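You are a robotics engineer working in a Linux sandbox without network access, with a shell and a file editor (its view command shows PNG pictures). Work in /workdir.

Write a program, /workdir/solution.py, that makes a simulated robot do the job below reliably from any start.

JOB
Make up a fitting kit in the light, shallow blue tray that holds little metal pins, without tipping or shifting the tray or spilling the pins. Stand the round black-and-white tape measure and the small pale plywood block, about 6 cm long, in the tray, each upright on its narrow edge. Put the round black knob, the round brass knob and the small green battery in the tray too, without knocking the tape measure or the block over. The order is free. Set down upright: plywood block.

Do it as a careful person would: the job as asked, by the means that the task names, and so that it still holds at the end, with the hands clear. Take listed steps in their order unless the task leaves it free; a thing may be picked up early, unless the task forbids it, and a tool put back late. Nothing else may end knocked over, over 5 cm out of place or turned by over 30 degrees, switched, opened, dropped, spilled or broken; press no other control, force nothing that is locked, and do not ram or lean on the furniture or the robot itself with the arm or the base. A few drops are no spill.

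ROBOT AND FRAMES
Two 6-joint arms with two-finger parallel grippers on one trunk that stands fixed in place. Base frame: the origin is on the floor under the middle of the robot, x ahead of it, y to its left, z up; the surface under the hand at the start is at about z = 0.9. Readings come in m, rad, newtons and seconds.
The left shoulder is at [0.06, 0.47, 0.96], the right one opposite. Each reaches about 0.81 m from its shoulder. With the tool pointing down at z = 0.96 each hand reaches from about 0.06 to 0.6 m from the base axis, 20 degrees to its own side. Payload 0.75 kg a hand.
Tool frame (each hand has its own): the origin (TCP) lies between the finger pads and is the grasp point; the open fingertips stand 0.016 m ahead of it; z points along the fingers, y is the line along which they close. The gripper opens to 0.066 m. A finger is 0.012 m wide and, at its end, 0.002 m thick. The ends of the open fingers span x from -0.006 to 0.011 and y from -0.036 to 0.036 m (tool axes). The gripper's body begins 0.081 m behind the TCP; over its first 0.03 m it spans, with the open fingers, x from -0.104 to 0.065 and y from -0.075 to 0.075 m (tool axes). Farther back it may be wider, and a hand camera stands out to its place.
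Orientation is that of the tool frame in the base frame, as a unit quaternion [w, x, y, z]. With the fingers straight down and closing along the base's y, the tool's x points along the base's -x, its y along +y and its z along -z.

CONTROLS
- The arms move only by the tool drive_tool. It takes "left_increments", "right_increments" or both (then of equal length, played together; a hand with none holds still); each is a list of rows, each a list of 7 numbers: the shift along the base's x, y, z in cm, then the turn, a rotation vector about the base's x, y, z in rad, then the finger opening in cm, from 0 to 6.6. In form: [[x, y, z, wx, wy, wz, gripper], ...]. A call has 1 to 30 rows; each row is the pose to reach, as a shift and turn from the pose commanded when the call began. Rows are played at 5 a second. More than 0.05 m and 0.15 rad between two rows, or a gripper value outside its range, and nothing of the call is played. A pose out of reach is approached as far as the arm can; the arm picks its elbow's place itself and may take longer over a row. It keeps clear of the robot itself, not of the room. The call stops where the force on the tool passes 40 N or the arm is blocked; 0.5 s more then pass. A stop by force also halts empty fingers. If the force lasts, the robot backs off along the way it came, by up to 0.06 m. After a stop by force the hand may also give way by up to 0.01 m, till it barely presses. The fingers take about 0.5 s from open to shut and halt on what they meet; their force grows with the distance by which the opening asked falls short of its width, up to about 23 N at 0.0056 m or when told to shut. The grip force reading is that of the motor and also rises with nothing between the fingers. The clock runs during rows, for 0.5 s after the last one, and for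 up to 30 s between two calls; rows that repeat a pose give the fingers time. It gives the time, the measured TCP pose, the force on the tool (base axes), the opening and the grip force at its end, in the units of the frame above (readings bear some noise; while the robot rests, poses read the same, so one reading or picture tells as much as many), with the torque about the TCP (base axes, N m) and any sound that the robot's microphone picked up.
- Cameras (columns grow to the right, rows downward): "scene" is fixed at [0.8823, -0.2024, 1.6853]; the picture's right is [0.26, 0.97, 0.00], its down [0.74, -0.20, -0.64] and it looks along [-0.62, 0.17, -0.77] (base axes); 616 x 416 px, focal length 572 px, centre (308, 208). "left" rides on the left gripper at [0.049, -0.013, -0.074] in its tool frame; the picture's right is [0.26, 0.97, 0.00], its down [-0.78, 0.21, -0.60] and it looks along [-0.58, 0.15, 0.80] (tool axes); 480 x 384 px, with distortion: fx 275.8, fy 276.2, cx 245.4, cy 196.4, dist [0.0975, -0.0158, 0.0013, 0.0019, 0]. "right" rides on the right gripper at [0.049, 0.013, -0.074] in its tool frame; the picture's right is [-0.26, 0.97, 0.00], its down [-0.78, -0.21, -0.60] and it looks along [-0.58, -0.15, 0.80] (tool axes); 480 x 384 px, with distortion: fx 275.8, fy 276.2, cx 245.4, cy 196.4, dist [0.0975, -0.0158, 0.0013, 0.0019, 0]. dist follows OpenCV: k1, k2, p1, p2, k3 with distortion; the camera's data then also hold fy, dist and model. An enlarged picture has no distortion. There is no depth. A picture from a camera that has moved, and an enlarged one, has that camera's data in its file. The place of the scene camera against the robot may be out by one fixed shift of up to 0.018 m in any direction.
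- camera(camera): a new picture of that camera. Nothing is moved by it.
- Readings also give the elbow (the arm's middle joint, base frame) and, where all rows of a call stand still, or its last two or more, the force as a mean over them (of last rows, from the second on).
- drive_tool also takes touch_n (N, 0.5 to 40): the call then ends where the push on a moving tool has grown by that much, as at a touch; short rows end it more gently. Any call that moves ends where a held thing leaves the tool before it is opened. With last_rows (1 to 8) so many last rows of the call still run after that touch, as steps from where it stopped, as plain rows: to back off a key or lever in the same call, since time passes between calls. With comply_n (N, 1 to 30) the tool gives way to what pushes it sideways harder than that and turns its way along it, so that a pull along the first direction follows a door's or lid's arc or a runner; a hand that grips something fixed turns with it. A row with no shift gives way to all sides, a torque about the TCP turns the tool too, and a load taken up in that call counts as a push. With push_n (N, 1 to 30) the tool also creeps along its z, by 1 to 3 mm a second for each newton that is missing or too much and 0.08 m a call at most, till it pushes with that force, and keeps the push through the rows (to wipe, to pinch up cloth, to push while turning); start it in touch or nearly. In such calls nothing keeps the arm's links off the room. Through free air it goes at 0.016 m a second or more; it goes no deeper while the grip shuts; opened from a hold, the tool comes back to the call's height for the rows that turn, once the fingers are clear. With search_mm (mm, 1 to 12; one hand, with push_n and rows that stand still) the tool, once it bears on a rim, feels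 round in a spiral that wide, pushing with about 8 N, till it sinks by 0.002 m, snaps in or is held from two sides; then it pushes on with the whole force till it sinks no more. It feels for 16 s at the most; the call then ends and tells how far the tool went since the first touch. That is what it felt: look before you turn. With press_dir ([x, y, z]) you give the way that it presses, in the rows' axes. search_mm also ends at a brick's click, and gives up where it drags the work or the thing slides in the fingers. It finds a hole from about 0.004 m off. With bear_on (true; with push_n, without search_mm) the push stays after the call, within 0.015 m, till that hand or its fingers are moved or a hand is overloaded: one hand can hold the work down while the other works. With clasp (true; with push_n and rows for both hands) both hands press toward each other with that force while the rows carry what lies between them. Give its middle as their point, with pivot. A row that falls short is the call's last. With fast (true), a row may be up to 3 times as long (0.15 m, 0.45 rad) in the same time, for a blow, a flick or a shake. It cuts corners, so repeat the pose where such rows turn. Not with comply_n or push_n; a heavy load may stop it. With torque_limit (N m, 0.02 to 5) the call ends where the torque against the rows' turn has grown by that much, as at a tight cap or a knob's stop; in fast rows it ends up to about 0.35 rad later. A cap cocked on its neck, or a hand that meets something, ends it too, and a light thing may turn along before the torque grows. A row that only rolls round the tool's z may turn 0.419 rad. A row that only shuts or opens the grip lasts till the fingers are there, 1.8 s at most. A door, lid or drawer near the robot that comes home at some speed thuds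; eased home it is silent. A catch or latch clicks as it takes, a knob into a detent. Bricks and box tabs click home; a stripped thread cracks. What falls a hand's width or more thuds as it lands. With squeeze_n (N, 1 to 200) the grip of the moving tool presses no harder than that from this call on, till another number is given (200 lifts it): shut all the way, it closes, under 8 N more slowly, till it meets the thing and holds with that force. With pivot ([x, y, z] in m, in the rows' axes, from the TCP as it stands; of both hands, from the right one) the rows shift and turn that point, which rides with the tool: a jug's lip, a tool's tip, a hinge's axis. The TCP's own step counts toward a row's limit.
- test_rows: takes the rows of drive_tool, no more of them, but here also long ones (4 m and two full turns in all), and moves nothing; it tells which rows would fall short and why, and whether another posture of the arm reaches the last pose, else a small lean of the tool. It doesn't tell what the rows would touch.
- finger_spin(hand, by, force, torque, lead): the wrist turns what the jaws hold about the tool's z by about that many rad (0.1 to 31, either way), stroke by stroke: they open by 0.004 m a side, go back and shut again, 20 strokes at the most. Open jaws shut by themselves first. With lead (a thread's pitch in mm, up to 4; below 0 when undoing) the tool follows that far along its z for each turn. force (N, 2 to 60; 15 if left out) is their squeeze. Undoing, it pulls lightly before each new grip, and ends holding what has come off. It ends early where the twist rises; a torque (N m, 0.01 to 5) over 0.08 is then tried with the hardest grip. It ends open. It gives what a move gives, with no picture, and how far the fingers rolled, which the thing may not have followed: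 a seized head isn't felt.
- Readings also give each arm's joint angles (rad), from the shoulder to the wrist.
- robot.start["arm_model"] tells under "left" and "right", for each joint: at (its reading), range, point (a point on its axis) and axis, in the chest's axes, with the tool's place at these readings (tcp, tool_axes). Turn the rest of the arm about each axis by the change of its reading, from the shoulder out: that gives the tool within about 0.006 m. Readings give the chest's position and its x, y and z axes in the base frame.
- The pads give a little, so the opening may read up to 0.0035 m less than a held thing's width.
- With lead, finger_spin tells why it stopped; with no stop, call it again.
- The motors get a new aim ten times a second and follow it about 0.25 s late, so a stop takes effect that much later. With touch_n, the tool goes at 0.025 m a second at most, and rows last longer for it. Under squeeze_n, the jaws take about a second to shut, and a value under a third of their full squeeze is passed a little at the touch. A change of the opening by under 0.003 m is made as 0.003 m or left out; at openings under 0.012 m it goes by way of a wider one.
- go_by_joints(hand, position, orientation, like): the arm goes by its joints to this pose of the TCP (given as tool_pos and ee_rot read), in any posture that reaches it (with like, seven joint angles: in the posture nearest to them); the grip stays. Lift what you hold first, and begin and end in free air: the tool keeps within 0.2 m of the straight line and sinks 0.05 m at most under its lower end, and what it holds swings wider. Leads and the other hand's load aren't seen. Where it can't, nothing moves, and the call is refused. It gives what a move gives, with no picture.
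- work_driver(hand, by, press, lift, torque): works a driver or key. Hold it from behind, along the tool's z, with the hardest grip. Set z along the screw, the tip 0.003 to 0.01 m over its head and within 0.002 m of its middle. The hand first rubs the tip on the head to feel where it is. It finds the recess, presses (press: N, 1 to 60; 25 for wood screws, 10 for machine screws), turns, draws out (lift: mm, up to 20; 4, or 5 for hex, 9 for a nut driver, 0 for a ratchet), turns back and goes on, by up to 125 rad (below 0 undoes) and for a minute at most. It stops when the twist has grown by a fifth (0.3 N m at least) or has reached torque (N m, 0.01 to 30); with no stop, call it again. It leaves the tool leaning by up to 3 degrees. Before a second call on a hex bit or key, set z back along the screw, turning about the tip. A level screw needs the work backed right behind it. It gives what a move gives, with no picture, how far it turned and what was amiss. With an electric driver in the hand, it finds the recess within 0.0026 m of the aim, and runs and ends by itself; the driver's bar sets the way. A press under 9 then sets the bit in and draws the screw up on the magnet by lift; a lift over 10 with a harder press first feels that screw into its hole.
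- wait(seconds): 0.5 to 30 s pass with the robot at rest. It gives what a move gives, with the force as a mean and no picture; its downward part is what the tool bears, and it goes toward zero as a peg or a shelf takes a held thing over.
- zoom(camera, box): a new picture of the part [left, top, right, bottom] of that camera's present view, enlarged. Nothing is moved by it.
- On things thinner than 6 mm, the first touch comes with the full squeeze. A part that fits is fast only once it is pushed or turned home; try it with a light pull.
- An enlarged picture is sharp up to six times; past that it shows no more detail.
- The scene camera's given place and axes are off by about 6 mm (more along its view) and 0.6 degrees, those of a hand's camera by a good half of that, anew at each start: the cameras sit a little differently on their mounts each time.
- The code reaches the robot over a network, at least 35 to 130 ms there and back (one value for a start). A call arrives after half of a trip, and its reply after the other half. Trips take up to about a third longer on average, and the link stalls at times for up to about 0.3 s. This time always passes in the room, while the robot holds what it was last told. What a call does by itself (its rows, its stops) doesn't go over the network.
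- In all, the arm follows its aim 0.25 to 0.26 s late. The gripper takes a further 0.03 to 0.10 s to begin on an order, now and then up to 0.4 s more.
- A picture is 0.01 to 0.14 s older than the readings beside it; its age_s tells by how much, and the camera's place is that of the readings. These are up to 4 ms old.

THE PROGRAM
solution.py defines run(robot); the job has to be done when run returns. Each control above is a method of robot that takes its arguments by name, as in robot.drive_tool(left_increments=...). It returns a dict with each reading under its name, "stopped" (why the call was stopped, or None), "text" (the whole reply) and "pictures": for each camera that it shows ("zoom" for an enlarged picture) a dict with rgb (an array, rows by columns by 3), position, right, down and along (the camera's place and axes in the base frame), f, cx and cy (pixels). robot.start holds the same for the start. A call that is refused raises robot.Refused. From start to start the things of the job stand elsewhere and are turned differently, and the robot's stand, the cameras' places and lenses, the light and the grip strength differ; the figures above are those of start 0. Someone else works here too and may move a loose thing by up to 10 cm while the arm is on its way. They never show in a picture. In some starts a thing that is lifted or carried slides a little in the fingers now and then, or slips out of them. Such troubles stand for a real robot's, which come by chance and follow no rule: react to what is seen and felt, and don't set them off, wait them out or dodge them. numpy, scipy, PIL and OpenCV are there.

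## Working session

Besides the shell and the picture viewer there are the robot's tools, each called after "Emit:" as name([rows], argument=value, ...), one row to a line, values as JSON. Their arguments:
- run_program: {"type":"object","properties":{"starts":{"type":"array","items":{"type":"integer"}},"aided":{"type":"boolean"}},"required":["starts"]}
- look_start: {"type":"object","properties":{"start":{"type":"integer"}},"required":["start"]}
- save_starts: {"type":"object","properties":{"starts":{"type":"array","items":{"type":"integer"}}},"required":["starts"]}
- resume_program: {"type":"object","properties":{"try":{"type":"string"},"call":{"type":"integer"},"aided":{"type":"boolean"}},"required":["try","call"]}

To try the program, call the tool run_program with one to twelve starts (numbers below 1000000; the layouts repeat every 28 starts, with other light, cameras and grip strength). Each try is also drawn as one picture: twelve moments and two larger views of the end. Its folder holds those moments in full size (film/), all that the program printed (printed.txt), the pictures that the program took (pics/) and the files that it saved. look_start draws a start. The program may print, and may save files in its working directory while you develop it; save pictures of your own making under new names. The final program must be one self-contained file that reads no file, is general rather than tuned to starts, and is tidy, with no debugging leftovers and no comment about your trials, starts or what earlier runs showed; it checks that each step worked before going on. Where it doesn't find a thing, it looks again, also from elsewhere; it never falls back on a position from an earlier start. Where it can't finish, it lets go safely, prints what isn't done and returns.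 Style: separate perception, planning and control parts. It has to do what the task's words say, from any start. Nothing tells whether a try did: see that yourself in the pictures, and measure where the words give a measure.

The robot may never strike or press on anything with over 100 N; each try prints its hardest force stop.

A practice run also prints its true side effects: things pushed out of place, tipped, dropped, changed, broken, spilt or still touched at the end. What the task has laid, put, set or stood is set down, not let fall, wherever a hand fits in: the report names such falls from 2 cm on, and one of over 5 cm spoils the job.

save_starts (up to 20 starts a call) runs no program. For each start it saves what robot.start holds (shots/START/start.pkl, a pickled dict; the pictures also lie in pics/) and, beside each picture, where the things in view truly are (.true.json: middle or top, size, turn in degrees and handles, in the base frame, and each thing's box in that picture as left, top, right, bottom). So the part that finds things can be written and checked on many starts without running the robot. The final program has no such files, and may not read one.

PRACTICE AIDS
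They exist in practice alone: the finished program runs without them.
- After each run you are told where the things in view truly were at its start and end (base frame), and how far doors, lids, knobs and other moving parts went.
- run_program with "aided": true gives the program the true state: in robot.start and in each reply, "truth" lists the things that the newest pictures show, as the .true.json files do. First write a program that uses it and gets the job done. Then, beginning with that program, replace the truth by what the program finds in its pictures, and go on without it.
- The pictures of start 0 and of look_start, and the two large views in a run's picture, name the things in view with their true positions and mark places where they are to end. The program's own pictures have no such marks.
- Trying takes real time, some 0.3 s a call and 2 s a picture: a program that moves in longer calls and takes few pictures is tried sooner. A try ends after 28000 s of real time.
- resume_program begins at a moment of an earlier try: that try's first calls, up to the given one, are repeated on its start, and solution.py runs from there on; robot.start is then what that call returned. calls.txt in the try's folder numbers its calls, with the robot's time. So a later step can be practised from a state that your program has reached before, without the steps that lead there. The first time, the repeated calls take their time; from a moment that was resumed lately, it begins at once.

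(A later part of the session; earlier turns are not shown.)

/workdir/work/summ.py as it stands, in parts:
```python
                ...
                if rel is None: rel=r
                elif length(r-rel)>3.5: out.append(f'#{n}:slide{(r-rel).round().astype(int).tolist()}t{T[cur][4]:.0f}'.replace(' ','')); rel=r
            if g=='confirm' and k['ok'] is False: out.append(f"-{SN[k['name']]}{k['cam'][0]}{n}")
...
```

Emit:
run_program(starts=[0,1,2,3,4,6,12,13,14,15,16,17], aided=true)

```text
start 0: the program ran to its end; ended at 406 s after 291 calls; force stops 0; side effects: none; picture: runs/009_start0/film.png
truly, at the start (base frame, m): tape measure middle [0.443, -0.253, 0.933], turned 163.0 degrees; hardware tray top [0.456, 0.005, 0.903], turned -153.0 degrees; plywood sample middle [0.384, 0.183, 0.925], turned -168.0 degrees; fresh battery middle [0.423, 0.283, 0.908], turned -116.0 degrees; hardware tray middle [0.456, 0.005, 0.917], turned -151.0 degrees; black knob middle [0.317, -0.15, 0.916], turned 166.0 degrees; cabinet knob middle [0.464, -0.326, 0.916], turned 20.0 degrees; shelf pin middle [0.38, 0.014, 0.906], turned -125.0 degrees; shelf pin middle [0.411, 0.03, 0.906], turned -135.0 degrees; shelf pin middle [0.393, -0.01, 0.906], turned -151.0 degrees; shelf pin middle [0.442, 0.046, 0.906], turned -137.0 degrees; shelf pin middle [0.424, 0.005, 0.906], turned -127.0 degrees; shelf pin middle [0.454, 0.021, 0.906], turned -127.0 degrees; shelf pin middle [0.472, 0.062, 0.906], turned -157.0 degrees; shelf pin middle [0.485, 0.037, 0.906], turned -179.0 degrees; shelf pin middle [0.503, 0.077, 0.906], turned -175.0 degrees
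truly, at the end (base frame, m): tape measure middle [0.427, -0.035, 0.937], turned -150.0 degrees; hardware tray top [0.457, 0.006, 0.903], turned -153.0 degrees; plywood sample middle [0.506, -0.017, 0.929], turned 120.0 degrees; fresh battery middle [0.493, 0.051, 0.917], turned -59.0 degrees; hardware tray middle [0.457, 0.006, 0.917], turned -151.0 degrees; black knob middle [0.399, 0.012, 0.92], turned 46.0 degrees; cabinet knob middle [0.473, 0.007, 0.92], turned 29.0 degrees; face frame rail middle [0.46, -0.725, 0.909], turned -90.0 degrees; face frame rail middle [0.46, -0.8, 0.909], turned -90.0 degrees; wood screw middle [0.597, -0.51, 0.927], slid to 0.0 (shut 0.0, open 0.014); drawer side middle [0.595, -0.39, 0.913], turned 91.0 degrees
truly, parts that move: wood screw slides from 0 (shut) to 14 (open) mm: 0 at the start, 0 to 0 on the way, 0 at the end
The kit is complete.
real 783 cpu 47

start 1: the program ran to its end; ended at 393 s after 292 calls; force stops 0; side effects: none; picture: runs/009_start1/film.png
truly, at the start (base frame, m): tape measure middle [0.456, -0.129, 0.933], turned 137.0 degrees; hardware tray top [0.435, 0.091, 0.903], turned 37.0 degrees; plywood sample middle [0.479, 0.25, 0.925], turned 94.0 degrees; fresh battery middle [0.408, 0.314, 0.908], turned 81.0 degrees; hardware tray middle [0.435, 0.091, 0.917], turned 39.0 degrees; black knob middle [0.433, -0.227, 0.916], turned 36.0 degrees; cabinet knob middle [0.54, -0.331, 0.916], turned 120.0 degrees; shelf pin middle [0.367, 0.057, 0.906], turned 35.0 degrees; shelf pin middle [0.395, 0.077, 0.906], turned 34.0 degrees; shelf pin middle [0.384, 0.034, 0.906], turned 36.0 degrees; shelf pin middle [0.412, 0.055, 0.906], turned 11.0 degrees; shelf pin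 middle [0.439, 0.076, 0.906], turned 63.0 degrees; shelf pin middle [0.467, 0.096, 0.906], turned 63.0 degrees; shelf pin middle [0.456, 0.053, 0.906], turned 53.0 degrees; shelf pin middle [0.495, 0.117, 0.906], turned 39.0 degrees; shelf pin middle [0.484, 0.074, 0.906], turned 55.0 degrees
truly, at the end (base frame, m): tape measure middle [0.459, 0.142, 0.937], turned -145.0 degrees; hardware tray top [0.436, 0.091, 0.903], turned 37.0 degrees; plywood sample middle [0.382, 0.095, 0.929], turned 128.0 degrees; fresh battery middle [0.473, 0.086, 0.917], turned 124.0 degrees; hardware tray middle [0.436, 0.091, 0.917], turned 39.0 degrees; black knob middle [0.41, 0.039, 0.92], turned 0.0 degrees; cabinet knob middle [0.424, 0.085, 0.92], turned 174.0 degrees; face frame rail middle [0.51, -0.675, 0.909], turned -90.0 degrees; face frame rail middle [0.51, -0.75, 0.909], turned -90.0 degrees; wood screw middle [0.647, -0.46, 0.927], slid to 0.0 (shut 0.0, open 0.014)
truly, parts that move: wood screw slides from 0 (shut) to 14 (open) mm: 0 at the start, 0 to 0 on the way, 0 at the end
The kit is complete.
real 774 cpu 51

start 2: the program ran to its end; ended at 794 s after 549 calls; force stops 0; side effects: none; picture: runs/009_start2/film.png
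truly, at the start (base frame, m): tape measure middle [0.563, -0.113, 0.933], turned -180.0 degrees; hardware tray top [0.524, 0.054, 0.903], turned 118.0 degrees; plywood sample middle [0.395, 0.236, 0.925], turned -46.0 degrees; fresh battery middle [0.501, 0.417, 0.908], turned -124.0 degrees; hardware tray middle [0.524, 0.054, 0.917], turned 120.0 degrees; black knob middle [0.37, -0.113, 0.916], turned -25.0 degrees; cabinet knob middle [0.32, -0.218, 0.916], turned -106.0 degrees; face frame rail middle [0.46, -0.675, 0.909], turned -90.0 degrees; shelf pin middle [0.507, 0.117, 0.906], turned 120.0 degrees; face frame rail middle [0.46, -0.75, 0.909], turned -90.0 degrees; shelf pin middle [0.532, 0.13, 0.906], turned 146.0 degrees; shelf pin middle [0.524, 0.086, 0.906], turned 144.0 degrees; shelf pin middle [0.548, 0.1, 0.906], turned 137.0 degrees; shelf pin middle [0.54, 0.056, 0.906], turned 144.0 degrees; shelf pin middle [0.532, 0.012, 0.906], turned 115.0 degrees; shelf pin middle [0.565, 0.069, 0.906], turned 134.0 degrees
truly, at the end (base frame, m): tape measure middle [0.479, 0.083, 0.937], turned 121.0 degrees; plywood sample middle [0.525, -0.014, 0.929], turned -151.0 degrees; fresh battery middle [0.515, 0.109, 0.917], turned 127.0 degrees; hardware tray middle [0.526, 0.052, 0.917], turned 120.0 degrees; black knob middle [0.575, 0.017, 0.917], turned -54.0 degrees; cabinet knob middle [0.519, 0.041, 0.92], turned 55.0 degrees; small drawer front middle [0.4, 0.74, 0.909], turned 180.0 degrees; face frame rail middle [0.46, -0.675, 0.909], turned -90.0 degrees; face frame rail middle [0.46, -0.75, 0.909], turned -90.0 degrees; oak block middle [0.62, 0.74, 0.932], turned -180.0 degrees; wood screw middle [0.595, -0.34, 0.927], slid to 0.0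 (shut 0.0, open 0.014); drawer side middle [0.595, -0.34, 0.913], turned 91.0 degrees
truly, parts that move: wood screw slides from 0 (shut) to 14 (open) mm: 0 at the start, 0 to 0 on the way, 0 at the end
Setback: the brass knob slipped out of the fingers.
Setback: the brass knob is no longer where it was.
Setback: the black knob slipped out of the fingers.
Setback: the black knob slipped out of the fingers.
The kit is complete.
real 1488 cpu 115

start 3: the program ran to its end; ended at 664 s after 469 calls; force stops 0; side effects: none; picture: runs/009_start3/film.png
truly, at the start (base frame, m): tape measure middle [0.393, -0.128, 0.933], turned -155.0 degrees; hardware tray top [0.534, 0.054, 0.903], turned 99.0 degrees; plywood sample middle [0.383, 0.337, 0.925], turned -38.0 degrees; fresh battery middle [0.456, 0.263, 0.908], turned -16.0 degrees; hardware tray middle [0.534, 0.054, 0.917], turned 101.0 degrees; black knob middle [0.386, -0.194, 0.916], turned 94.0 degrees; cabinet knob middle [0.436, -0.332, 0.916], turned 139.0 degrees; shelf pin middle [0.532, -0.022, 0.906], turned 97.0 degrees; shelf pin middle [0.539, 0.119, 0.906], turned 100.0 degrees; shelf pin middle [0.527, 0.012, 0.906], turned 96.0 degrees; shelf pin middle [0.545, 0.085, 0.906], turned 124.0 degrees; shelf pin middle [0.55, 0.051, 0.906], turned 124.0 degrees; shelf pin middle [0.56, -0.018, 0.906], turned 98.0 degrees; shelf pin middle [0.567, 0.123, 0.906], turned 127.0 degrees; shelf pin middle [0.555, 0.016, 0.906], turned 73.0 degrees; shelf pin middle [0.572, 0.089, 0.906], turned 117.0 degrees
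truly, at the end (base frame, m): tape measure middle [0.505, 0.055, 0.937], turned 100.0 degrees; hardware tray top [0.535, 0.054, 0.903], turned 99.0 degrees; plywood sample middle [0.502, 0.113, 0.929], turned -79.0 degrees; fresh battery middle [0.563, 0.023, 0.917], turned -51.0 degrees; hardware tray middle [0.535, 0.054, 0.917], turned 101.0 degrees; black knob middle [0.512, -0.005, 0.92], turned 34.0 degrees; cabinet knob middle [0.553, 0.081, 0.919], turned 58.0 degrees; face frame rail middle [0.46, -0.625, 0.909], turned -90.0 degrees; face frame rail middle [0.46, -0.7, 0.909], turned -90.0 degrees; wood screw middle [0.597, -0.41, 0.927], slid to 0.0 (shut 0.0, open 0.014); bored cabinet door middle [0.64, 0.4, 0.909], turned -90.0 degrees
truly, parts that move: wood screw slides from 0 (shut) to 14 (open) mm: 0 at the start, 0 to 0 on the way, 0 at the end
Setback: the brass knob slipped out of the fingers.
The kit is complete.
real 1254 cpu 72

start 4: the program ran to its end; ended at 793 s after 515 calls; force stops 0; side effects: none; picture: runs/009_start4/film.png
truly, at the start (base frame, m): tape measure middle [0.405, -0.233, 0.933], turned 134.0 degrees; hardware tray top [0.562, 0.093, 0.903], turned 98.0 degrees; plywood sample middle [0.436, 0.289, 0.925], turned 18.0 degrees; fresh battery middle [0.383, 0.422, 0.908], turned 154.0 degrees; hardware tray middle [0.562, 0.093, 0.917], turned 100.0 degrees; black knob middle [0.402, -0.158, 0.916], turned 179.0 degrees; cabinet knob middle [0.525, -0.084, 0.916], turned 56.0 degrees; shelf pin middle [0.568, 0.158, 0.906], turned 100.0 degrees; shelf pin middle [0.573, 0.124, 0.906], turned 124.0 degrees; shelf pin middle [0.555, 0.051, 0.906], turned 95.0 degrees; shelf pin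 middle [0.559, 0.017, 0.906], turned 96.0 degrees; shelf pin middle [0.578, 0.089, 0.906], turned 124.0 degrees; shelf pin middle [0.596, 0.162, 0.906], turned 126.0 degrees; shelf pin middle [0.601, 0.127, 0.906], turned 116.0 degrees; shelf pin middle [0.582, 0.055, 0.906], turned 72.0 degrees; wood screw middle [0.593, -0.17, 0.927], slid to 0.0 (shut 0.0, open 0.014)
truly, at the end (base frame, m): tape measure middle [0.548, 0.149, 0.94], turned -172.0 degrees; hardware tray top [0.563, 0.093, 0.903], turned 98.0 degrees; plywood sample middle [0.537, 0.039, 0.929], turned 7.0 degrees; fresh battery middle [0.584, 0.098, 0.917], turned 146.0 degrees; hardware tray middle [0.563, 0.093, 0.917], turned 100.0 degrees; black knob middle [0.592, 0.039, 0.917], turned 67.0 degrees; cabinet knob middle [0.53, 0.099, 0.917], turned -70.0 degrees; face frame rail middle [0.46, -0.625, 0.909], turned -90.0 degrees; face frame rail middle [0.46, -0.7, 0.909], turned -90.0 degrees; wood screw middle [0.597, -0.41, 0.927], slid to 0.0 (shut 0.0, open 0.014); bored cabinet door middle [0.64, 0.4, 0.909], turned -90.0 degrees
truly, parts that move: wood screw slides from 0 (shut) to 14 (open) mm: 0 at the start, 0 to 0 on the way, 0 at the end
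Setback: the brass knob slipped out of the fingers.
Setback: the black knob slipped out of the fingers.
The kit is complete.
real 1428 cpu 103

start 6: the program ran to its end; ended at 448 s after 296 calls; force stops 0; side effects: none; picture: runs/009_start6/film.png
truly, at the start (base frame, m): tape measure middle [0.39, -0.229, 0.933], turned -106.0 degrees; hardware tray top [0.449, 0.001, 0.903], turned -5.0 degrees; plywood sample middle [0.409, 0.195, 0.925], turned 42.0 degrees; fresh battery middle [0.495, 0.344, 0.908], turned 174.0 degrees; hardware tray middle [0.449, 0.001, 0.917], turned -3.0 degrees; black knob middle [0.331, -0.129, 0.916], turned 2.0 degrees; cabinet knob middle [0.301, -0.317, 0.916], turned 73.0 degrees; shelf pin middle [0.371, -0.036, 0.906], turned -27.0 degrees; shelf pin middle [0.376, 0.02, 0.906], turned -7.0 degrees; shelf pin middle [0.405, -0.039, 0.906], turned -9.0 degrees; shelf pin middle [0.373, -0.008, 0.906], turned -5.0 degrees; shelf pin middle [0.41, 0.017, 0.906], turned -8.0 degrees; shelf pin middle [0.44, -0.041, 0.906], turned 11.0 degrees; shelf pin middle [0.408, -0.011, 0.906], turned -30.0 degrees; shelf pin middle [0.442, -0.013, 0.906], turned 21.0 degrees; shelf pin middle [0.474, -0.044, 0.906], turned 14.0 degrees
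truly, at the end (base frame, m): tape measure middle [0.5, 0.023, 0.937], turned -166.0 degrees; plywood sample middle [0.396, 0.036, 0.929], turned 89.0 degrees; fresh battery middle [0.4, -0.017, 0.917], turned 97.0 degrees; hardware tray middle [0.45, 0.001, 0.917], turned -2.0 degrees; black knob middle [0.437, 0.008, 0.92], turned -8.0 degrees; cabinet knob middle [0.498, -0.034, 0.92], turned -49.0 degrees; face frame rail middle [0.46, -0.725, 0.909], turned -90.0 degrees; face frame rail middle [0.46, -0.8, 0.909], turned -90.0 degrees; wood screw middle [0.597, -0.51, 0.927], slid to 0.0 (shut 0.0, open 0.014); drawer side middle [0.595, -0.39, 0.913], turned 91.0 degrees
truly, parts that move: wood screw slides from 0 (shut) to 14 (open) mm: 0 at the start, 0 to 0 on the way, 0 at the end
The kit is complete.
real 847 cpu 52

start 12: the program ran to its end; ended at 393 s after 296 calls; force stops 0; side effects: none; picture: runs/009_start12/film.png
truly, at the start (base frame, m): tape measure middle [0.48, -0.188, 0.933], turned -100.0 degrees; hardware tray top [0.365, 0.028, 0.903], turned -171.0 degrees; plywood sample middle [0.472, 0.208, 0.925], turned 15.0 degrees; fresh battery middle [0.381, 0.369, 0.908], turned 180.0 degrees; hardware tray middle [0.365, 0.028, 0.917], turned -169.0 degrees; black knob middle [0.502, -0.092, 0.916], turned -46.0 degrees; cabinet knob middle [0.454, -0.283, 0.916], turned 50.0 degrees; shelf pin middle [0.296, 0.061, 0.906], turned -143.0 degrees; shelf pin middle [0.33, 0.066, 0.906], turned -153.0 degrees; shelf pin middle [0.3, 0.034, 0.906], turned -170.0 degrees; shelf pin middle [0.334, 0.039, 0.906], turned -146.0 degrees; shelf pin middle [0.364, 0.072, 0.906], turned -156.0 degrees; shelf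 pin middle [0.368, 0.044, 0.906], turned -146.0 degrees; shelf pin middle [0.398, 0.077, 0.906], turned -176.0 degrees; shelf pin middle [0.403, 0.049, 0.906], turned 163.0 degrees; shelf pin middle [0.407, 0.021, 0.906], turned -175.0 degrees
truly, at the end (base frame, m): tape measure middle [0.355, 0.009, 0.937], turned -169.0 degrees; hardware tray top [0.366, 0.03, 0.903], turned -172.0 degrees; plywood sample middle [0.301, -0.007, 0.929], turned 10.0 degrees; fresh battery middle [0.408, 0.058, 0.917], turned 104.0 degrees; hardware tray middle [0.366, 0.03, 0.917], turned -170.0 degrees; black knob middle [0.31, 0.053, 0.92], turned 53.0 degrees; cabinet knob middle [0.418, 0.006, 0.92], turned 21.0 degrees; small drawer front middle [0.4, 0.74, 0.909], turned -180.0 degrees; face frame rail middle [0.46, -0.675, 0.909], turned -90.0 degrees; face frame rail middle [0.46, -0.75, 0.909], turned -90.0 degrees; wood screw middle [0.595, -0.34, 0.927], slid to 0.0 (shut 0.0, open 0.014); drawer side middle [0.595, -0.34, 0.913], turned 91.0 degrees
truly, parts that move: wood screw slides from 0 (shut) to 14 (open) mm: 0 at the start, 0 to 0 on the way, 0 at the end
The kit is complete.
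real 748 cpu 49

start 13: the program ran to its end; ended at 395 s after 287 calls; force stops 0; side effects: none; picture: runs/009_start13/film.png
truly, at the start (base frame, m): tape measure middle [0.524, -0.152, 0.933], turned 20.0 degrees; hardware tray top [0.515, -0.002, 0.903], turned -160.0 degrees; plywood sample middle [0.392, 0.221, 0.925], turned -76.0 degrees; fresh battery middle [0.326, 0.335, 0.908], turned -88.0 degrees; hardware tray middle [0.515, -0.002, 0.917], turned -158.0 degrees; black knob middle [0.307, -0.059, 0.916], turned 86.0 degrees; cabinet knob middle [0.406, -0.327, 0.916], turned -112.0 degrees; shelf pin middle [0.441, 0.017, 0.906], turned -132.0 degrees; face frame rail middle [0.46, -0.725, 0.909], turned -90.0 degrees; shelf pin middle [0.45, -0.009, 0.906], turned -158.0 degrees; shelf pin middle [0.473, 0.029, 0.906], turned -142.0 degrees; shelf pin middle [0.483, 0.002, 0.906], turned -134.0 degrees; face frame rail middle [0.46, -0.8, 0.909], turned -90.0 degrees; shelf pin middle [0.506, 0.04, 0.906], turned -144.0 degrees; shelf pin middle [0.515, 0.014, 0.906], turned -134.0 degrees; shelf pin middle [0.538, 0.052, 0.906], turned -165.0 degrees
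truly, at the end (base frame, m): tape measure middle [0.479, -0.042, 0.937], turned 22.0 degrees; plywood sample middle [0.541, -0.019, 0.929], turned -133.0 degrees; fresh battery middle [0.563, 0.019, 0.917], turned -59.0 degrees; hardware tray middle [0.515, -0.002, 0.917], turned -158.0 degrees; black knob middle [0.464, 0.008, 0.92], turned 80.0 degrees; cabinet knob middle [0.502, 0.023, 0.92], turned -99.0 degrees; face frame rail middle [0.46, -0.725, 0.909], turned -90.0 degrees; face frame rail middle [0.46, -0.8, 0.909], turned -90.0 degrees; wood screw middle [0.597, -0.51, 0.927], slid to 0.0 (shut 0.0, open 0.014); drawer side middle [0.595, -0.39, 0.913], turned 91.0 degrees
truly, parts that move: wood screw slides from 0 (shut) to 14 (open) mm: 0 at the start, 0 to 0 on the way, 0 at the end
The kit is complete.
real 763 cpu 48

start 14: the program ran to its end; ended at 424 s after 297 calls; force stops 0; side effects: none; picture: runs/009_start14/film.png
truly, at the start (base frame, m): tape measure middle [0.331, -0.272, 0.933], turned 39.0 degrees; hardware tray top [0.393, -0.119, 0.903], turned 168.0 degrees; plywood sample middle [0.478, 0.187, 0.925], turned -151.0 degrees; fresh battery middle [0.347, 0.194, 0.908], turned -59.0 degrees; hardware tray middle [0.393, -0.119, 0.917], turned 170.0 degrees; black knob middle [0.406, -0.328, 0.916], turned 158.0 degrees; cabinet knob middle [0.445, -0.407, 0.916], turned -149.0 degrees; small drawer front middle [0.4, 0.69, 0.909], turned -180.0 degrees; shelf pin middle [0.43, -0.14, 0.906], turned 165.0 degrees; shelf pin middle [0.464, -0.147, 0.906], turned 166.0 degrees; shelf pin middle [0.368, -0.098, 0.906], turned -166.0 degrees; shelf pin middle [0.402, -0.105, 0.906], turned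 -166.0 degrees; shelf pin middle [0.334, -0.091, 0.906], turned 170.0 degrees; shelf pin middle [0.435, -0.112, 0.906], turned 143.0 degrees; shelf pin middle [0.469, -0.119, 0.906], turned 168.0 degrees; wood screw middle [0.593, -0.27, 0.927], slid to 0.0 (shut 0.0, open 0.014)
truly, at the end (base frame, m): tape measure middle [0.438, -0.164, 0.937], turned 171.0 degrees; hardware tray top [0.395, -0.117, 0.903], turned 168.0 degrees; plywood sample middle [0.338, -0.138, 0.929], turned -131.0 degrees; fresh battery middle [0.352, -0.085, 0.917], turned 81.0 degrees; hardware tray middle [0.395, -0.117, 0.917], turned 170.0 degrees; black knob middle [0.453, -0.103, 0.92], turned -175.0 degrees; cabinet knob middle [0.414, -0.122, 0.92], turned -165.0 degrees; face frame rail middle [0.46, -0.725, 0.909], turned -90.0 degrees; face frame rail middle [0.46, -0.8, 0.909], turned -90.0 degrees; wood screw middle [0.597, -0.51, 0.927], slid to 0.0 (shut 0.0, open 0.014); drawer side middle [0.595, -0.39, 0.913], turned 91.0 degrees
truly, parts that move: wood screw slides from 0 (shut) to 14 (open) mm: 0 at the start, 0 to 0 on the way, 0 at the end
The kit is complete.
real 821 cpu 54

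start 15: the program ran to its end; ended at 489 s after 308 calls; force stops 0; side effects: none; picture: runs/009_start15/film.png
truly, at the start (base frame, m): tape measure middle [0.454, -0.268, 0.933], turned -20.0 degrees; hardware tray top [0.476, -0.084, 0.903], turned -173.0 degrees; plywood sample middle [0.59, 0.172, 0.925], turned 112.0 degrees; fresh battery middle [0.567, 0.371, 0.908], turned -91.0 degrees; hardware tray middle [0.476, -0.084, 0.917], turned -171.0 degrees; black knob middle [0.452, -0.336, 0.916], turned -84.0 degrees; cabinet knob middle [0.582, -0.364, 0.916], turned -162.0 degrees; shelf pin middle [0.411, -0.077, 0.906], turned -171.0 degrees; shelf pin middle [0.408, -0.049, 0.906], turned -145.0 degrees; shelf pin middle [0.446, -0.073, 0.906], turned -147.0 degrees; shelf pin middle [0.442, -0.045, 0.906], turned -154.0 degrees; shelf pin middle [0.48, -0.068, 0.906], turned -147.0 degrees; shelf pin middle [0.476, -0.04, 0.906], turned -157.0 degrees; shelf pin middle [0.518, -0.092, 0.906], turned -176.0 degrees; shelf pin middle [0.514, -0.064, 0.906], turned 162.0 degrees; shelf pin middle [0.51, -0.036, 0.906], turned -177.0 degrees
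truly, at the end (base frame, m): tape measure middle [0.532, -0.113, 0.937], turned 12.0 degrees; hardware tray top [0.477, -0.083, 0.903], turned -173.0 degrees; plywood sample middle [0.436, -0.126, 0.929], turned 106.0 degrees; fresh battery middle [0.43, -0.095, 0.915], turned -174.0 degrees; hardware tray middle [0.477, -0.083, 0.917], turned -171.0 degrees; black knob middle [0.422, -0.059, 0.92], turned -57.0 degrees; cabinet knob middle [0.489, -0.084, 0.92], turned 122.0 degrees; small drawer front middle [0.5, 0.69, 0.909], turned -180.0 degrees; face frame rail middle [0.56, -0.725, 0.909], turned -90.0 degrees; face frame rail middle [0.56, -0.8, 0.909], turned -90.0 degrees
truly, parts that move: wood screw slides from 0 (shut) to 14 (open) mm: 0 at the start, 0 to 0 on the way, 0 at the end
The kit is complete.
real 925 cpu 61

start 16: the program ran to its end; ended at 486 s after 351 calls; force stops 0; side effects: none; picture: runs/009_start16/film.png
truly, at the start (base frame, m): tape measure middle [0.583, -0.267, 0.933], turned 91.0 degrees; hardware tray top [0.52, 0.048, 0.903], turned -108.0 degrees; plywood sample middle [0.544, 0.238, 0.925], turned -27.0 degrees; fresh battery middle [0.567, 0.355, 0.908], turned -125.0 degrees; hardware tray middle [0.52, 0.048, 0.917], turned -106.0 degrees; black knob middle [0.519, -0.232, 0.916], turned 89.0 degrees; cabinet knob middle [0.416, -0.237, 0.916], turned -113.0 degrees; shelf pin middle [0.497, 0.025, 0.906], turned -83.0 degrees; shelf pin middle [0.508, 0.058, 0.906], turned -82.0 degrees; shelf pin middle [0.518, 0.091, 0.906], turned -134.0 degrees; shelf pin middle [0.486, -0.007, 0.906], turned -107.0 degrees; shelf pin middle [0.529, 0.124, 0.906], turned -109.0 degrees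; shelf pin middle [0.545, 0.082, 0.906], turned -111.0 degrees; face frame rail middle [0.56, -0.675, 0.909], turned -90.0 degrees; shelf pin middle [0.556, 0.115, 0.906], turned -110.0 degrees; face frame rail middle [0.56, -0.75, 0.909], turned -90.0 degrees
truly, at the end (base frame, m): tape measure middle [0.535, 0.003, 0.937], turned 66.0 degrees; hardware tray top [0.521, 0.048, 0.903], turned -108.0 degrees; plywood sample middle [0.574, 0.073, 0.929], turned -17.0 degrees; fresh battery middle [0.516, 0.104, 0.917], turned 170.0 degrees; hardware tray middle [0.521, 0.048, 0.917], turned -106.0 degrees; black knob middle [0.483, 0.016, 0.92], turned -131.0 degrees; cabinet knob middle [0.531, 0.063, 0.92], turned 108.0 degrees; small drawer front middle [0.5, 0.74, 0.909], turned 180.0 degrees; face frame rail middle [0.56, -0.675, 0.909], turned -90.0 degrees; face frame rail middle [0.56, -0.75, 0.909], turned -90.0 degrees
truly, parts that move: wood screw slides from 0 (shut) to 14 (open) mm: 0 at the start, 0 to 0 on the way, 0 at the end
The kit is complete.
real 945 cpu 56

start 17: the program ran to its end; ended at 531 s after 372 calls; force stops 0; side effects: none; picture: runs/009_start17/film.png
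truly, at the start (base frame, m): tape measure middle [0.367, -0.152, 0.933], turned -82.0 degrees; hardware tray top [0.407, 0.104, 0.903], turned 173.0 degrees; plywood sample middle [0.457, 0.233, 0.925], turned -107.0 degrees; fresh battery middle [0.497, 0.424, 0.908], turned -162.0 degrees; hardware tray middle [0.407, 0.104, 0.917], turned 175.0 degrees; black knob middle [0.364, -0.232, 0.916], turned 33.0 degrees; cabinet knob middle [0.524, -0.338, 0.916], turned -141.0 degrees; shelf pin middle [0.346, 0.127, 0.906], turned 174.0 degrees; shelf pin middle [0.35, 0.155, 0.906], turned -159.0 degrees; shelf pin middle [0.38, 0.123, 0.906], turned -162.0 degrees; shelf pin middle [0.384, 0.15, 0.906], turned -169.0 degrees; shelf pin middle [0.415, 0.118, 0.906], turned -161.0 degrees; shelf pin middle [0.418, 0.146, 0.906], turned -171.0 degrees; shelf pin middle [0.449, 0.114, 0.906], turned 147.0 degrees; shelf pin middle [0.445, 0.086, 0.906], turned 170.0 degrees; shelf pin middle [0.452, 0.142, 0.906], turned 168.0 degrees
truly, at the end (base frame, m): tape measure middle [0.354, 0.086, 0.937], turned -5.0 degrees; hardware tray top [0.408, 0.109, 0.903], turned 172.0 degrees; plywood sample middle [0.455, 0.065, 0.929], turned -84.0 degrees; fresh battery middle [0.461, 0.119, 0.917], turned 120.0 degrees; hardware tray middle [0.408, 0.109, 0.917], turned 174.0 degrees; black knob middle [0.417, 0.095, 0.917], turned -97.0 degrees; cabinet knob middle [0.363, 0.142, 0.92], turned 14.0 degrees; small drawer front middle [0.45, 0.74, 0.909], turned -180.0 degrees; face frame rail middle [0.51, -0.675, 0.909], turned -90.0 degrees; face frame rail middle [0.51, -0.75, 0.909], turned -90.0 degrees; wood screw middle [0.647, -0.46, 0.927], slid to 0.0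 (shut 0.0, open 0.014)
truly, parts that move: wood screw slides from 0 (shut) to 14 (open) mm: 0 at the start, 0 to 0 on the way, 0 at the end
Setback: the black knob is no longer where it was.
The kit is complete.
real 1039 cpu 70
```

```bash
cd /workdir/work && cp -r ../src src_v2 && sed -i "s/elif length(r-rel)>3.5: out.append/elif length(r-rel)>11: out.append/" summ.py && python summ.py '009_*'
```

```text
009_start0 
   #61 brs r30 c[0.4,1.0,3.4,1.5,0.5] w30.6 drop[0 0 0]t0>0 
   #106 blk r20 c[1.0,3.4,1.7,0.4] w30.6 drop[1 0 0]t0>0 
   #153 ply l40 c[3.4,1.7,0.4] w59.0 drop[0 0 0]t0>0 
   #198 bat l20 c[1.5,0.4] w24.8 drop[0 0 0]t0>0 
   #244 tape r20 c[0.4] w31.7 drop[0 0 0]t1>1
009_start1 
   #62 bat l15 c[0.9,1.2,1.7,1.7,1.5] w25.0 drop[0 0 0]t1>0 
   #108 brs r40 c[1.3,1.3,1.7,1.4] w30.4 drop[0 0 0]t1>0 
   #155 blk r35 c[1.3,1.8,1.4] w30.4 drop[0 0 0]t0>0 
   #199 tape l55 c[1.7,1.4] w31.6 drop[ 0 1 -1]t0>1 
   #247 ply l5 c[1.4] w16.8 drop[0 0 0]t0>0
009_start2 
   #64 brs r15 STOPOVER c[4.2,1.2,1.1,1.5,4.0] w30.5 drop[0 0 0]t0>0 
   #108 brs l25 c[0.9,1.2,1.0,1.5,4.0] w30.5 #125:STOP(the held thing left the tool; ) drop[0 0 0]t0>0 
   #135 brs l25 c[0.8,1.2,1.0,1.5,4.0] #136:BRS[48,56,0,0,180] -brss142 -brsl142 -blkl143 -brss149 #153:search(brs,True,2) 
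   #154 blk l40 c[1.3,1.0,2.4,1.1,4.0] -blkl166 w30.5 #173:STOP(the held thing left the tool; ) drop[0 0 0]t70>70 -blks184 #188:search(blk,True,1) 
   #191 blk r5 STOPOVER c[8.5,1.1,2.4,1.1,4.0] w30.2 drop[1 4 0]t70>70 #226:BLK[1,2,0,0,0] 
   #236 blk l40 c[5.5,1.0,2.4,1.1,4.0] w30.5 #253:STOP(the held thing left the tool; ) drop[0 0 0]t70>70 
   #265 blk l40 c[6.0,0.9,2.4,1.1,4.2] w30.5 drop[0 0 0]t70>70 
   #314 brs l30 c[0.9,2.5,1.1,4.1] w30.5 #349:TRAY[2,-2,0,0,0] #349:BLK[2,-1,0,0,0] drop[0 0 0]t179>180 
   #361 ply l40 c[2.8,1.1,4.0] w16.8 drop[0 0 0]t0>0 
   #407 bat l15 c[0.9,4.1] w24.9 drop[ 1 -1 0]t1>0 
   #455 tape r40 STOPOVER c[4.1] w31.6 drop[ 0 0 -1]t0>1 
   #501 tape l25 c[1.2] w31.6 drop[1 0 0]t0>1
009_start3 
   #62 bat l35 c[1.8,1.1,4.3,1.7,3.1] w25.0 drop[ 0 0 -1]t2>0 
   #108 ply l25 c[1.0,4.4,1.6,3.1] w16.8 drop[0 0 0]t0>0 
   #155 brs r20 STOPOVER c[4.5,1.4,3.3] w30.4 drop[0 0 0]t1>0 
   #202 brs l30 c[1.5,1.3,3.3] w30.4 #219:STOP(the held thing left the tool; ) drop[0 0 0]t70>70 -brss228 #230:search(brs,True,1) 
   #234 brs r20 STOPOVER c[8.9,1.2,5.4] w30.6 drop[ 4 -2 0]t70>70 
   #279 brs l35 c[5.9,1.2,5.5] w30.6 drop[ 3 3 -2]t73>83 
   #328 blk r35 c[1.2,5.6] w30.4 drop[-1 0 0]t0>0 
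   #377 tape r30 STOPOVER c[5.7] w31.6 drop[ 0 1 -1]t1>1 
   #423 tape l35 c[2.8] -blkl431 #439:TAPE[0,-2,1,0,-1] w31.6 drop[0 0 0]t0>1
009_start4 
   #54 brs r25 STOPOVER c[5.0,4.1,1.6,1.6,3.8] w30.6 #72:STOP( the held thing left the tool;) drop[0 0 0]t70>70 -brss82 #84:search(brs,True,1) 
   #85 blk l45 c[3.3,1.1,5.2,2.3,7.6] w30.6 #107:STOP(the held thing left the tool; ) drop[0 0 0]t70>70 -blks120 #123:search(blk,True,1) 
   #126 blk r5 STOPOVER c[8.9,1.2,5.0,2.3,7.3] w30.6 drop[0 0 0]t70>70 
   #172 blk l40 c[5.9,1.2,5.0,2.2,7.3] w30.6 drop[ 2 1 -4]t68>70 
   #222 bat l30 c[1.2,5.0,2.0,6.7] w24.9 drop[0 0 0]t0>0 
   #271 brs l40 STOPOVER c[5.1,2.0,6.7] w30.3 drop[-2 3 0]t70>70 
   #318 brs l25 c[1.2,2.0,6.7] w30.6 drop[0 0 0]t70>70 
   #374 ply l40 c[2.1,6.7] w16.8 drop[-1 0 0]t0>0 
   #424 tape r20 STOPOVER c[6.7] w31.5 drop[ 1 0 -1]t1>1 
   #471 tape l35 c[3.8] w31.5 drop[-4 -1 -2]t1>6
009_start6 
   #58 bat l20 c[1.2,0.7,1.0,1.7,1.5] w25.0 drop[0 0 0]t1>0 
   #104 blk r30 c[0.6,1.0,1.7,1.6] w30.5 drop[0 1 0]t0>0 
   #150 tape r50 c[1.1,1.6,1.8] w31.7 drop[ 0 0 -2]t2>1 
   #203 brs r25 c[1.5,1.6] w30.5 drop[ 0 -1 -1]t0>0 
   #250 ply l15 c[1.7] w16.8 drop[0 0 0]t0>0
009_start12 
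   #66 brs r25 c[1.0,1.1,1.3,0.9,0.8] w30.7 drop[0 0 0]t0>0 
   #113 blk r30 c[1.1,1.4,0.9,0.7] w30.4 #146:TRAY[1,2,0,-1,0] drop[0 0 0]t0>0 
   #157 ply l10 c[1.4,0.9,0.7] w16.6 #175:slide[2,1,20]t1 drop[0 0 0]t0>0 
   #202 bat l10 c[0.8,0.7] w25.0 drop[0 0 0]t0>0 
   #249 tape r25 c[0.7] w31.7 drop[0 0 0]t0>1
009_start13 
   #58 bat l35 c[1.9,1.8,2.1,2.3,0.5] w24.9 drop[0 0 0]t1>0 
   #105 brs r40 c[1.8,2.2,2.1,0.5] w30.4 drop[0 1 0]t1>0 
   #150 ply l45 c[2.2,1.8,0.6] w16.8 drop[0 0 0]t0>0 
   #195 blk r30 c[1.7,0.5] w30.2 drop[1 1 0]t1>0 
   #241 tape r30 c[0.5] w31.6 drop[ 0 -1 -1]t1>1
009_start14 
   #62 blk r15 c[0.7,0.4,1.9,4.0,0.6] w30.4 drop[0 0 0]t0>0 
   #107 brs r5 c[0.5,1.8,4.1,0.6] w30.6 #140:TRAY[2,2,0,0,0] drop[0 0 0]t0>0 
   #151 bat l25 c[1.8,4.1,0.6] #168:BAT[2,1,1,0,0] w24.8 drop[ 0 1 -1]t1>0 
   #202 ply l45 c[0.9,7.4] w16.8 -tapes226 -blkl229 drop[0 0 0]t0>0 
   #251 tape r0 c[7.5] w31.6 drop[0 0 0]t0>1
009_start15 
   #60 blk r15 c[0.8,0.5,4.3,0.5,5.0] -plyr65 w30.6 drop[0 0 0]t0>0 
   #105 brs r20 c[0.6,4.2,0.5,4.7] w30.8 drop[0 1 0]t0>0 
   #163 bat l35 c[13.8,7.3] #182:BAT[0,-2,1,-1,0] w46.9 drop[ 1 -2 -2]t1>12 
   #213 ply l45 c[5.3,11.2] w58.9 drop[0 0 0]t2>0 
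   #261 tape r35 c[11.5] w31.5 drop[ 0 0 -1]t0>1
009_start16 
   #63 bat l20 c[1.2,2.9,3.7,3.3,1.3] w25.0 drop[ 0 0 -1]t1>0 
   #110 blk r35 c[3.0,3.8,3.3,1.4] -taper115 w30.6 #140:slide[9,-5,5]t0 drop[0 0 0]t0>0 
   #162 brs r20 STOPOVER c[3.8,3.3,1.3] w30.7 #190:slide[8,-7,4]t0 drop[0 0 0]t1>0 
   #207 brs l35 c[2.3,3.3,1.3] w30.4 drop[0 0 0]t0>0 
   #255 ply l35 c[3.4,1.4] w58.9 drop[0 0 0]t0>0 
   #299 tape r50 c[1.4] w31.6 -trays321 #326:search(tray,True,0) drop[ 0 0 -1]t1>1
009_start17 
   #65 bat l10 c[0.8,3.0,1.5,1.7,1.3] w24.8 drop[0 0 0]t0>0 
   #111 brs r35 c[2.6,1.6,1.6,1.3] w30.4 #149:TRAY[1,2,0,-1,0] drop[0 0 0]t0>0 
   #162 blk r35 c[1.6,1.7,1.4] #163:BLK[20,-72,-3,0,70] -blkr170 -blks178 #181:search(blk,True,1) 
   #184 blk r15 STOPOVER c[3.8,2.3,2.5] w30.8 drop[-2 0 0]t73>70 
   #230 blk l10 c[1.3,2.2,2.5] w30.1 #267:BAT[1,5,0,0,0] #267:TRAY[0,3,0,0,0] drop[ 1 4 -1]t71>70 #267:BRS[0,4,0,0,0] #268:BLK[0,-4,0,0,0] 
   #277 tape l50 c[1.8,6.7] w31.6 drop[ 1 -1 -1]t1>1 
   #323 ply l20 c[5.7] w16.8 drop[0 0 0]t0>0
```

View /workdir/runs/009_start4/film.png

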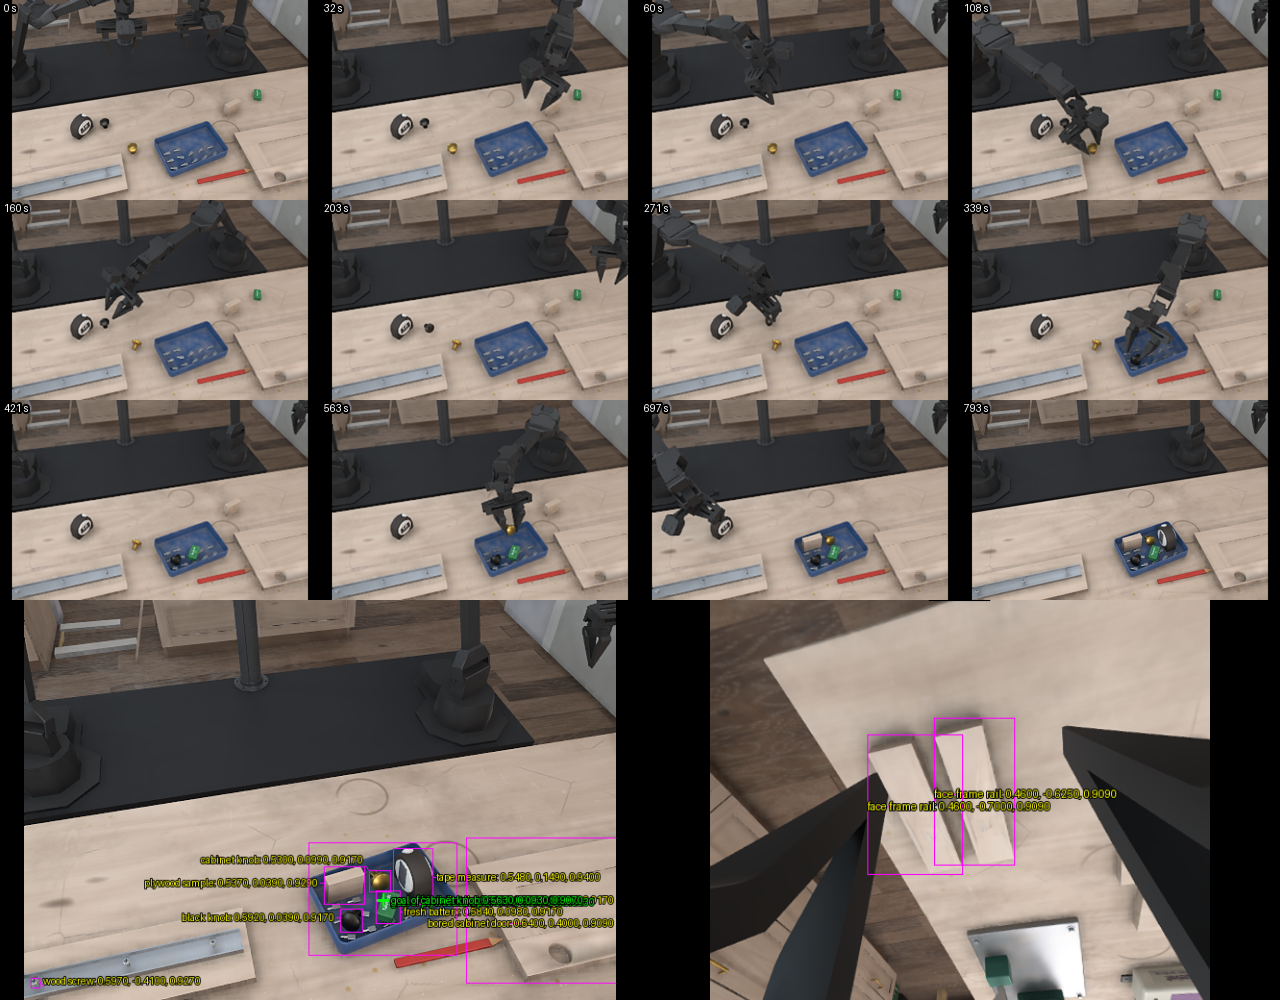

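```bash
cd /workdir/work && for a in "2 122 128" "2 170 175" "2 250 255" "3 216 221" "4 69 74" "4 103 109"; do set -- $a; echo "== $a"; python ana.py ../runs/009_start$1 $2 $3 truth,open,move,drive | cut -c1-330; done
```

```text
== 2 122 128
#122 drive left 8 [348.8 -25.8 941.3] [-8.3 12.4 -3.6] 0.0459 None
#122 move left 0.05 [345.9 -25.4 938.3] err [-0.7  1.4  0.   0.1 -0.1 -0.3]
#123 drive left 8 [350.5 -29.  934.7] [-4.9  7.4 -2.4] 0.0459 None
#123 move left 0.02 [347.5 -29.1 933.4] err [-0.6  0.4  2.  -0.2  0.  -0.2]
#124 TRUE brass knob [ 352.  -30.  916. -166.    0.] d [ 0. -1.  0.  0.  0.]
#124 drive left 3 [350.7 -29.  934.9] [-4.8  6.9  0.1] 0.0305 None
#124 open left 0 30.5
#125 TRUE brass knob [ 351.  -29.  916. -162.    0.] d [-1.  1.  0.  4.  0.]
#125 drive left 11 [349.5 -29.7 993.1] [ 1.4 -3.2  1.4] 0.0 stopped in row 9 (left hand): the held thing left the tool; the commanded pose is now the measured one
#126 drive left 3 [349.4 -29.7 993. ] [ 2.6 -1.5  1.3] 0.0423 None
#126 open left 42.5 42.3
#127 drive left 8 [ 348.5  -29.6 1015.1] [-5.4 10.7 -6.1] 0.0423 None
#127 move left 0.05 [ 347.1  -28.9 1012.5] err [-0.5  0.  -3.3  0.4  0.2 -0.1]
#128 drive left 28 [ 303.6  597.1 1118. ] [-1.  -0.7 -1.5] 0.0423 None
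#128 move left 0.16 [ 297.4  599.8 1120.9] err [-2.6 -0.1  1.  -0.1 -0.1 -0.3]
== 2 170 175
#170 drive left 8 [ 369.3 -103.9  943. ] [-7.6 12.1 -2.8] 0.0459 None
#170 move left 0.05 [ 363.3 -105.9  938. ] err [-0.   0.6  0.   0.2  0.1  0.1]
#171 drive left 8 [ 371.2 -109.9  936.1] [-3.4  4.4 -1.5] 0.0459 None
#171 move left 0.02 [ 365.3 -111.8  931.9] err [ 0.1  0.2  0.8 -0.1  0.1  0.2]
#172 TRUE black knob [ 369. -114.  916.  -25.    1.] d [-1. -1.  0.  0.  1.]
#172 drive left 3 [ 371.2 -110.6  936.3] [ 5.  -8.1  3.3] 0.0305 None
#172 open left 0 30.5
#173 TRUE black knob [ 387. -123.  913.  -27.   70.] d [18. -9. -3. -2. 69.]
#173 drive left 11 [ 369.8 -111.6  991.2] [-6.8 12.  -4.5] 0.0 stopped in row 8 (left hand): the held thing left the tool; the commanded pose is now the measured one
#174 drive left 3 [ 369.8 -112.1  991.6] [ 0.2 -0.4 -0.9] 0.0423 None
#174 open left 42.5 42.3
#175 drive left 8 [ 369.3 -113.1 1015.9] [ 3.8 -7.7  4. ] 0.0423 None
#175 move left 0.05 [ 364.6 -114.1 1011.4] err [ 0.2 -0.4 -1.1  0.   0.2  0.2]
== 2 250 255
#250 drive left 9 [369.  -45.8 924.7] [-4.1 13.  -2.6] 0.0459 None
#250 move left 0.05 [368.1 -47.4 929.8] err [-0.4 -0.1 -0.8 -0.1  0.  -0.1]
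#251 drive left 8 [375.7 -47.  916.3] [-5.2 13.6 -2.5] 0.0459 None
#251 move left 0.02 [375.2 -48.2 920.5] err [-0.6  0.4 -1.4 -0.1  0.1  0. ]
#252 drive left 3 [375.7 -47.  916.3] [ 1.5 -2.2  0.1] 0.0305 None
#252 open left 0 30.5
#253 TRUE black knob [384. -51. 913. -63.  70.] d [10. -5.  0.  6.  0.]
#253 drive left 11 [376.9 -49.  973.7] [-1.4  4.7 -2.2] 0.0 stopped in row 8 (left hand): the held thing left the tool; the commanded pose is now the measured one
#254 drive left 3 [376.9 -49.  973.8] [-0.8  5.2 -2.2] 0.0426 None
#254 open left 42.5 42.6
#255 drive left 8 [376.7 -51.2 997. ] [  4.2 -13.    4.6] 0.0426 None
#255 move left 0.05 [ 374.9  -50.8 1000.5] err [-0.4 -1.3 -2.1  0.1  0.3 -0.2]
== 3 216 221
#216 drive left 8 [384.4 -23.6 937.9] [-7.7 11.5 -3.6] 0.0458 None
#216 move left 0.05 [384.1 -19.4 938.4] err [ 0.6  0.6  1.4  0.1 -0.3 -0.3]
#217 drive left 8 [386.9 -27.2 930.2] [ 3.  -4.7  1.6] 0.0458 None
#217 move left 0.02 [386.8 -23.4 931.3] err [ 1.  -0.3  1.2 -0.2 -0.2  0.1]
#218 TRUE brass knob [390. -23. 916.  56.   1.] d [1. 0. 0. 0. 1.]
#218 drive left 3 [386.9 -27.2 930.2] [ 3.3 -4.6  2.2] 0.0304 None
#218 open left 0 30.4
#219 TRUE brass knob [372. -37. 913.  85.  70.] d [-18. -14.  -3.  29.  69.]
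#219 drive left 11 [387.2 -27.7 988.1] [ 1.1 -1.8  0.9] 0.0 stopped in row 9 (left hand): the held thing left the tool; the commanded pose is now the measured one
#220 drive left 3 [387.2 -27.7 988.1] [-0.8  2.3 -1.6] 0.0426 None
#220 open left 42.4 42.6
#221 drive left 8 [ 387.4  -26.8 1010. ] [-4.3  5.2 -4.7] 0.0426 None
#221 move left 0.05 [ 386.2  -22.9 1010.9] err [-0.4  0.7 -2.8  0.1  0.1  0. ]
== 4 69 74
#69 drive right 8 [526.6 -88.1 937.2] [-4.6 -4.  -1.2] 0.0459 None
#69 move right 0.02 [522.7 -84.1 935. ] err [ 0.8 -0.   3.3  0.4 -0.4 -0.2]
#70 drive right 6 [524.8 -88.2 933.9] [2.  1.1 0.9] 0.0459 None
#70 move right 0.04 [521.2 -83.9 932.2] err [-0.8  0.2  0.5 -0.1  0.2 -0.2]
#71 TRUE brass knob [524. -83. 916.  56.   0.] d [-1.  1.  0.  0.  0.]
#71 drive right 3 [525.  -87.7 934.1] [0.  1.4 1.3] 0.0306 None
#71 open right 0 30.6
#72 TRUE brass knob [510. -71. 913.  55.  70.] d [-14.  12.  -3.  -1.  70.]
#72 drive right 11 [523.9 -85.3 992.6] [0.3 0.3 1.4] 0.0 stopped in row 9 (right hand): the held thing left the tool; the commanded pose is now the measured one
#73 drive right 3 [523.7 -85.  992.5] [9.2 7.8 4.7] 0.0429 None
#73 open right 42.6 42.9
#74 drive right 14 [ 523.7  -84.2 1015.7] [12.8 11.   7.1] 0.0429 None
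#74 move right 0.05 [ 521.   -81.6 1013.3] err [ 0.3  0.4 -1.8 -0.1  0.1  0. ]
== 4 103 109
#103 drive left 17 [ 403.5 -143.6  932.6] [  9.9 -15.5   2. ] 0.0459 None
#103 move left 0.05 [ 395.9 -148.7  933.8] err [ 0.8  0.2 -4.3  0.1  0.1  0.1]
#104 drive left 16 [ 403.9 -150.   926.7] [  7.8 -12.9   2.1] 0.0459 None
#104 move left 0.02 [ 396.9 -154.1  926.9] err [-0.8  1.1 -4.4  0.5  0.2 -0. ]
#105 drive left 6 [ 404.8 -150.5  928.1] [ 10.1 -14.8   3.3] 0.0459 None
#105 move left 0.04 [ 397.9 -155.2  930.1] err [ 0.2  0.1 -1.1 -0.1 -0.1  0.1]
#106 drive left 3 [ 404.8 -150.1  928. ] [-6.8 12.9  0.9] 0.0306 None
#106 open left 0 30.6
#107 TRUE black knob [ 417. -148.  913.  146.   70.] d [ 15.  10.  -3. -33.  70.]
#107 drive left 20 [ 403.3 -149.7  965.3] [  8.9 -13.9   4.8] 0.0 stopped in row 7 (left hand): the held thing left the tool; the commanded pose is now the measured one
#108 drive left 3 [ 402.7 -149.8  965.7] [-12.5  19.2  -4.9] 0.0429 None
#108 open left 42.6 42.9
#109 drive left 20 [ 402.7 -149.9  988.6] [-11.8  20.1  -6.8] 0.0429 None
#109 move left 0.05 [ 395.7 -153.7  990.1] err [ 0.2  0.6 -1.7  0.5  0.1  0.1]
```

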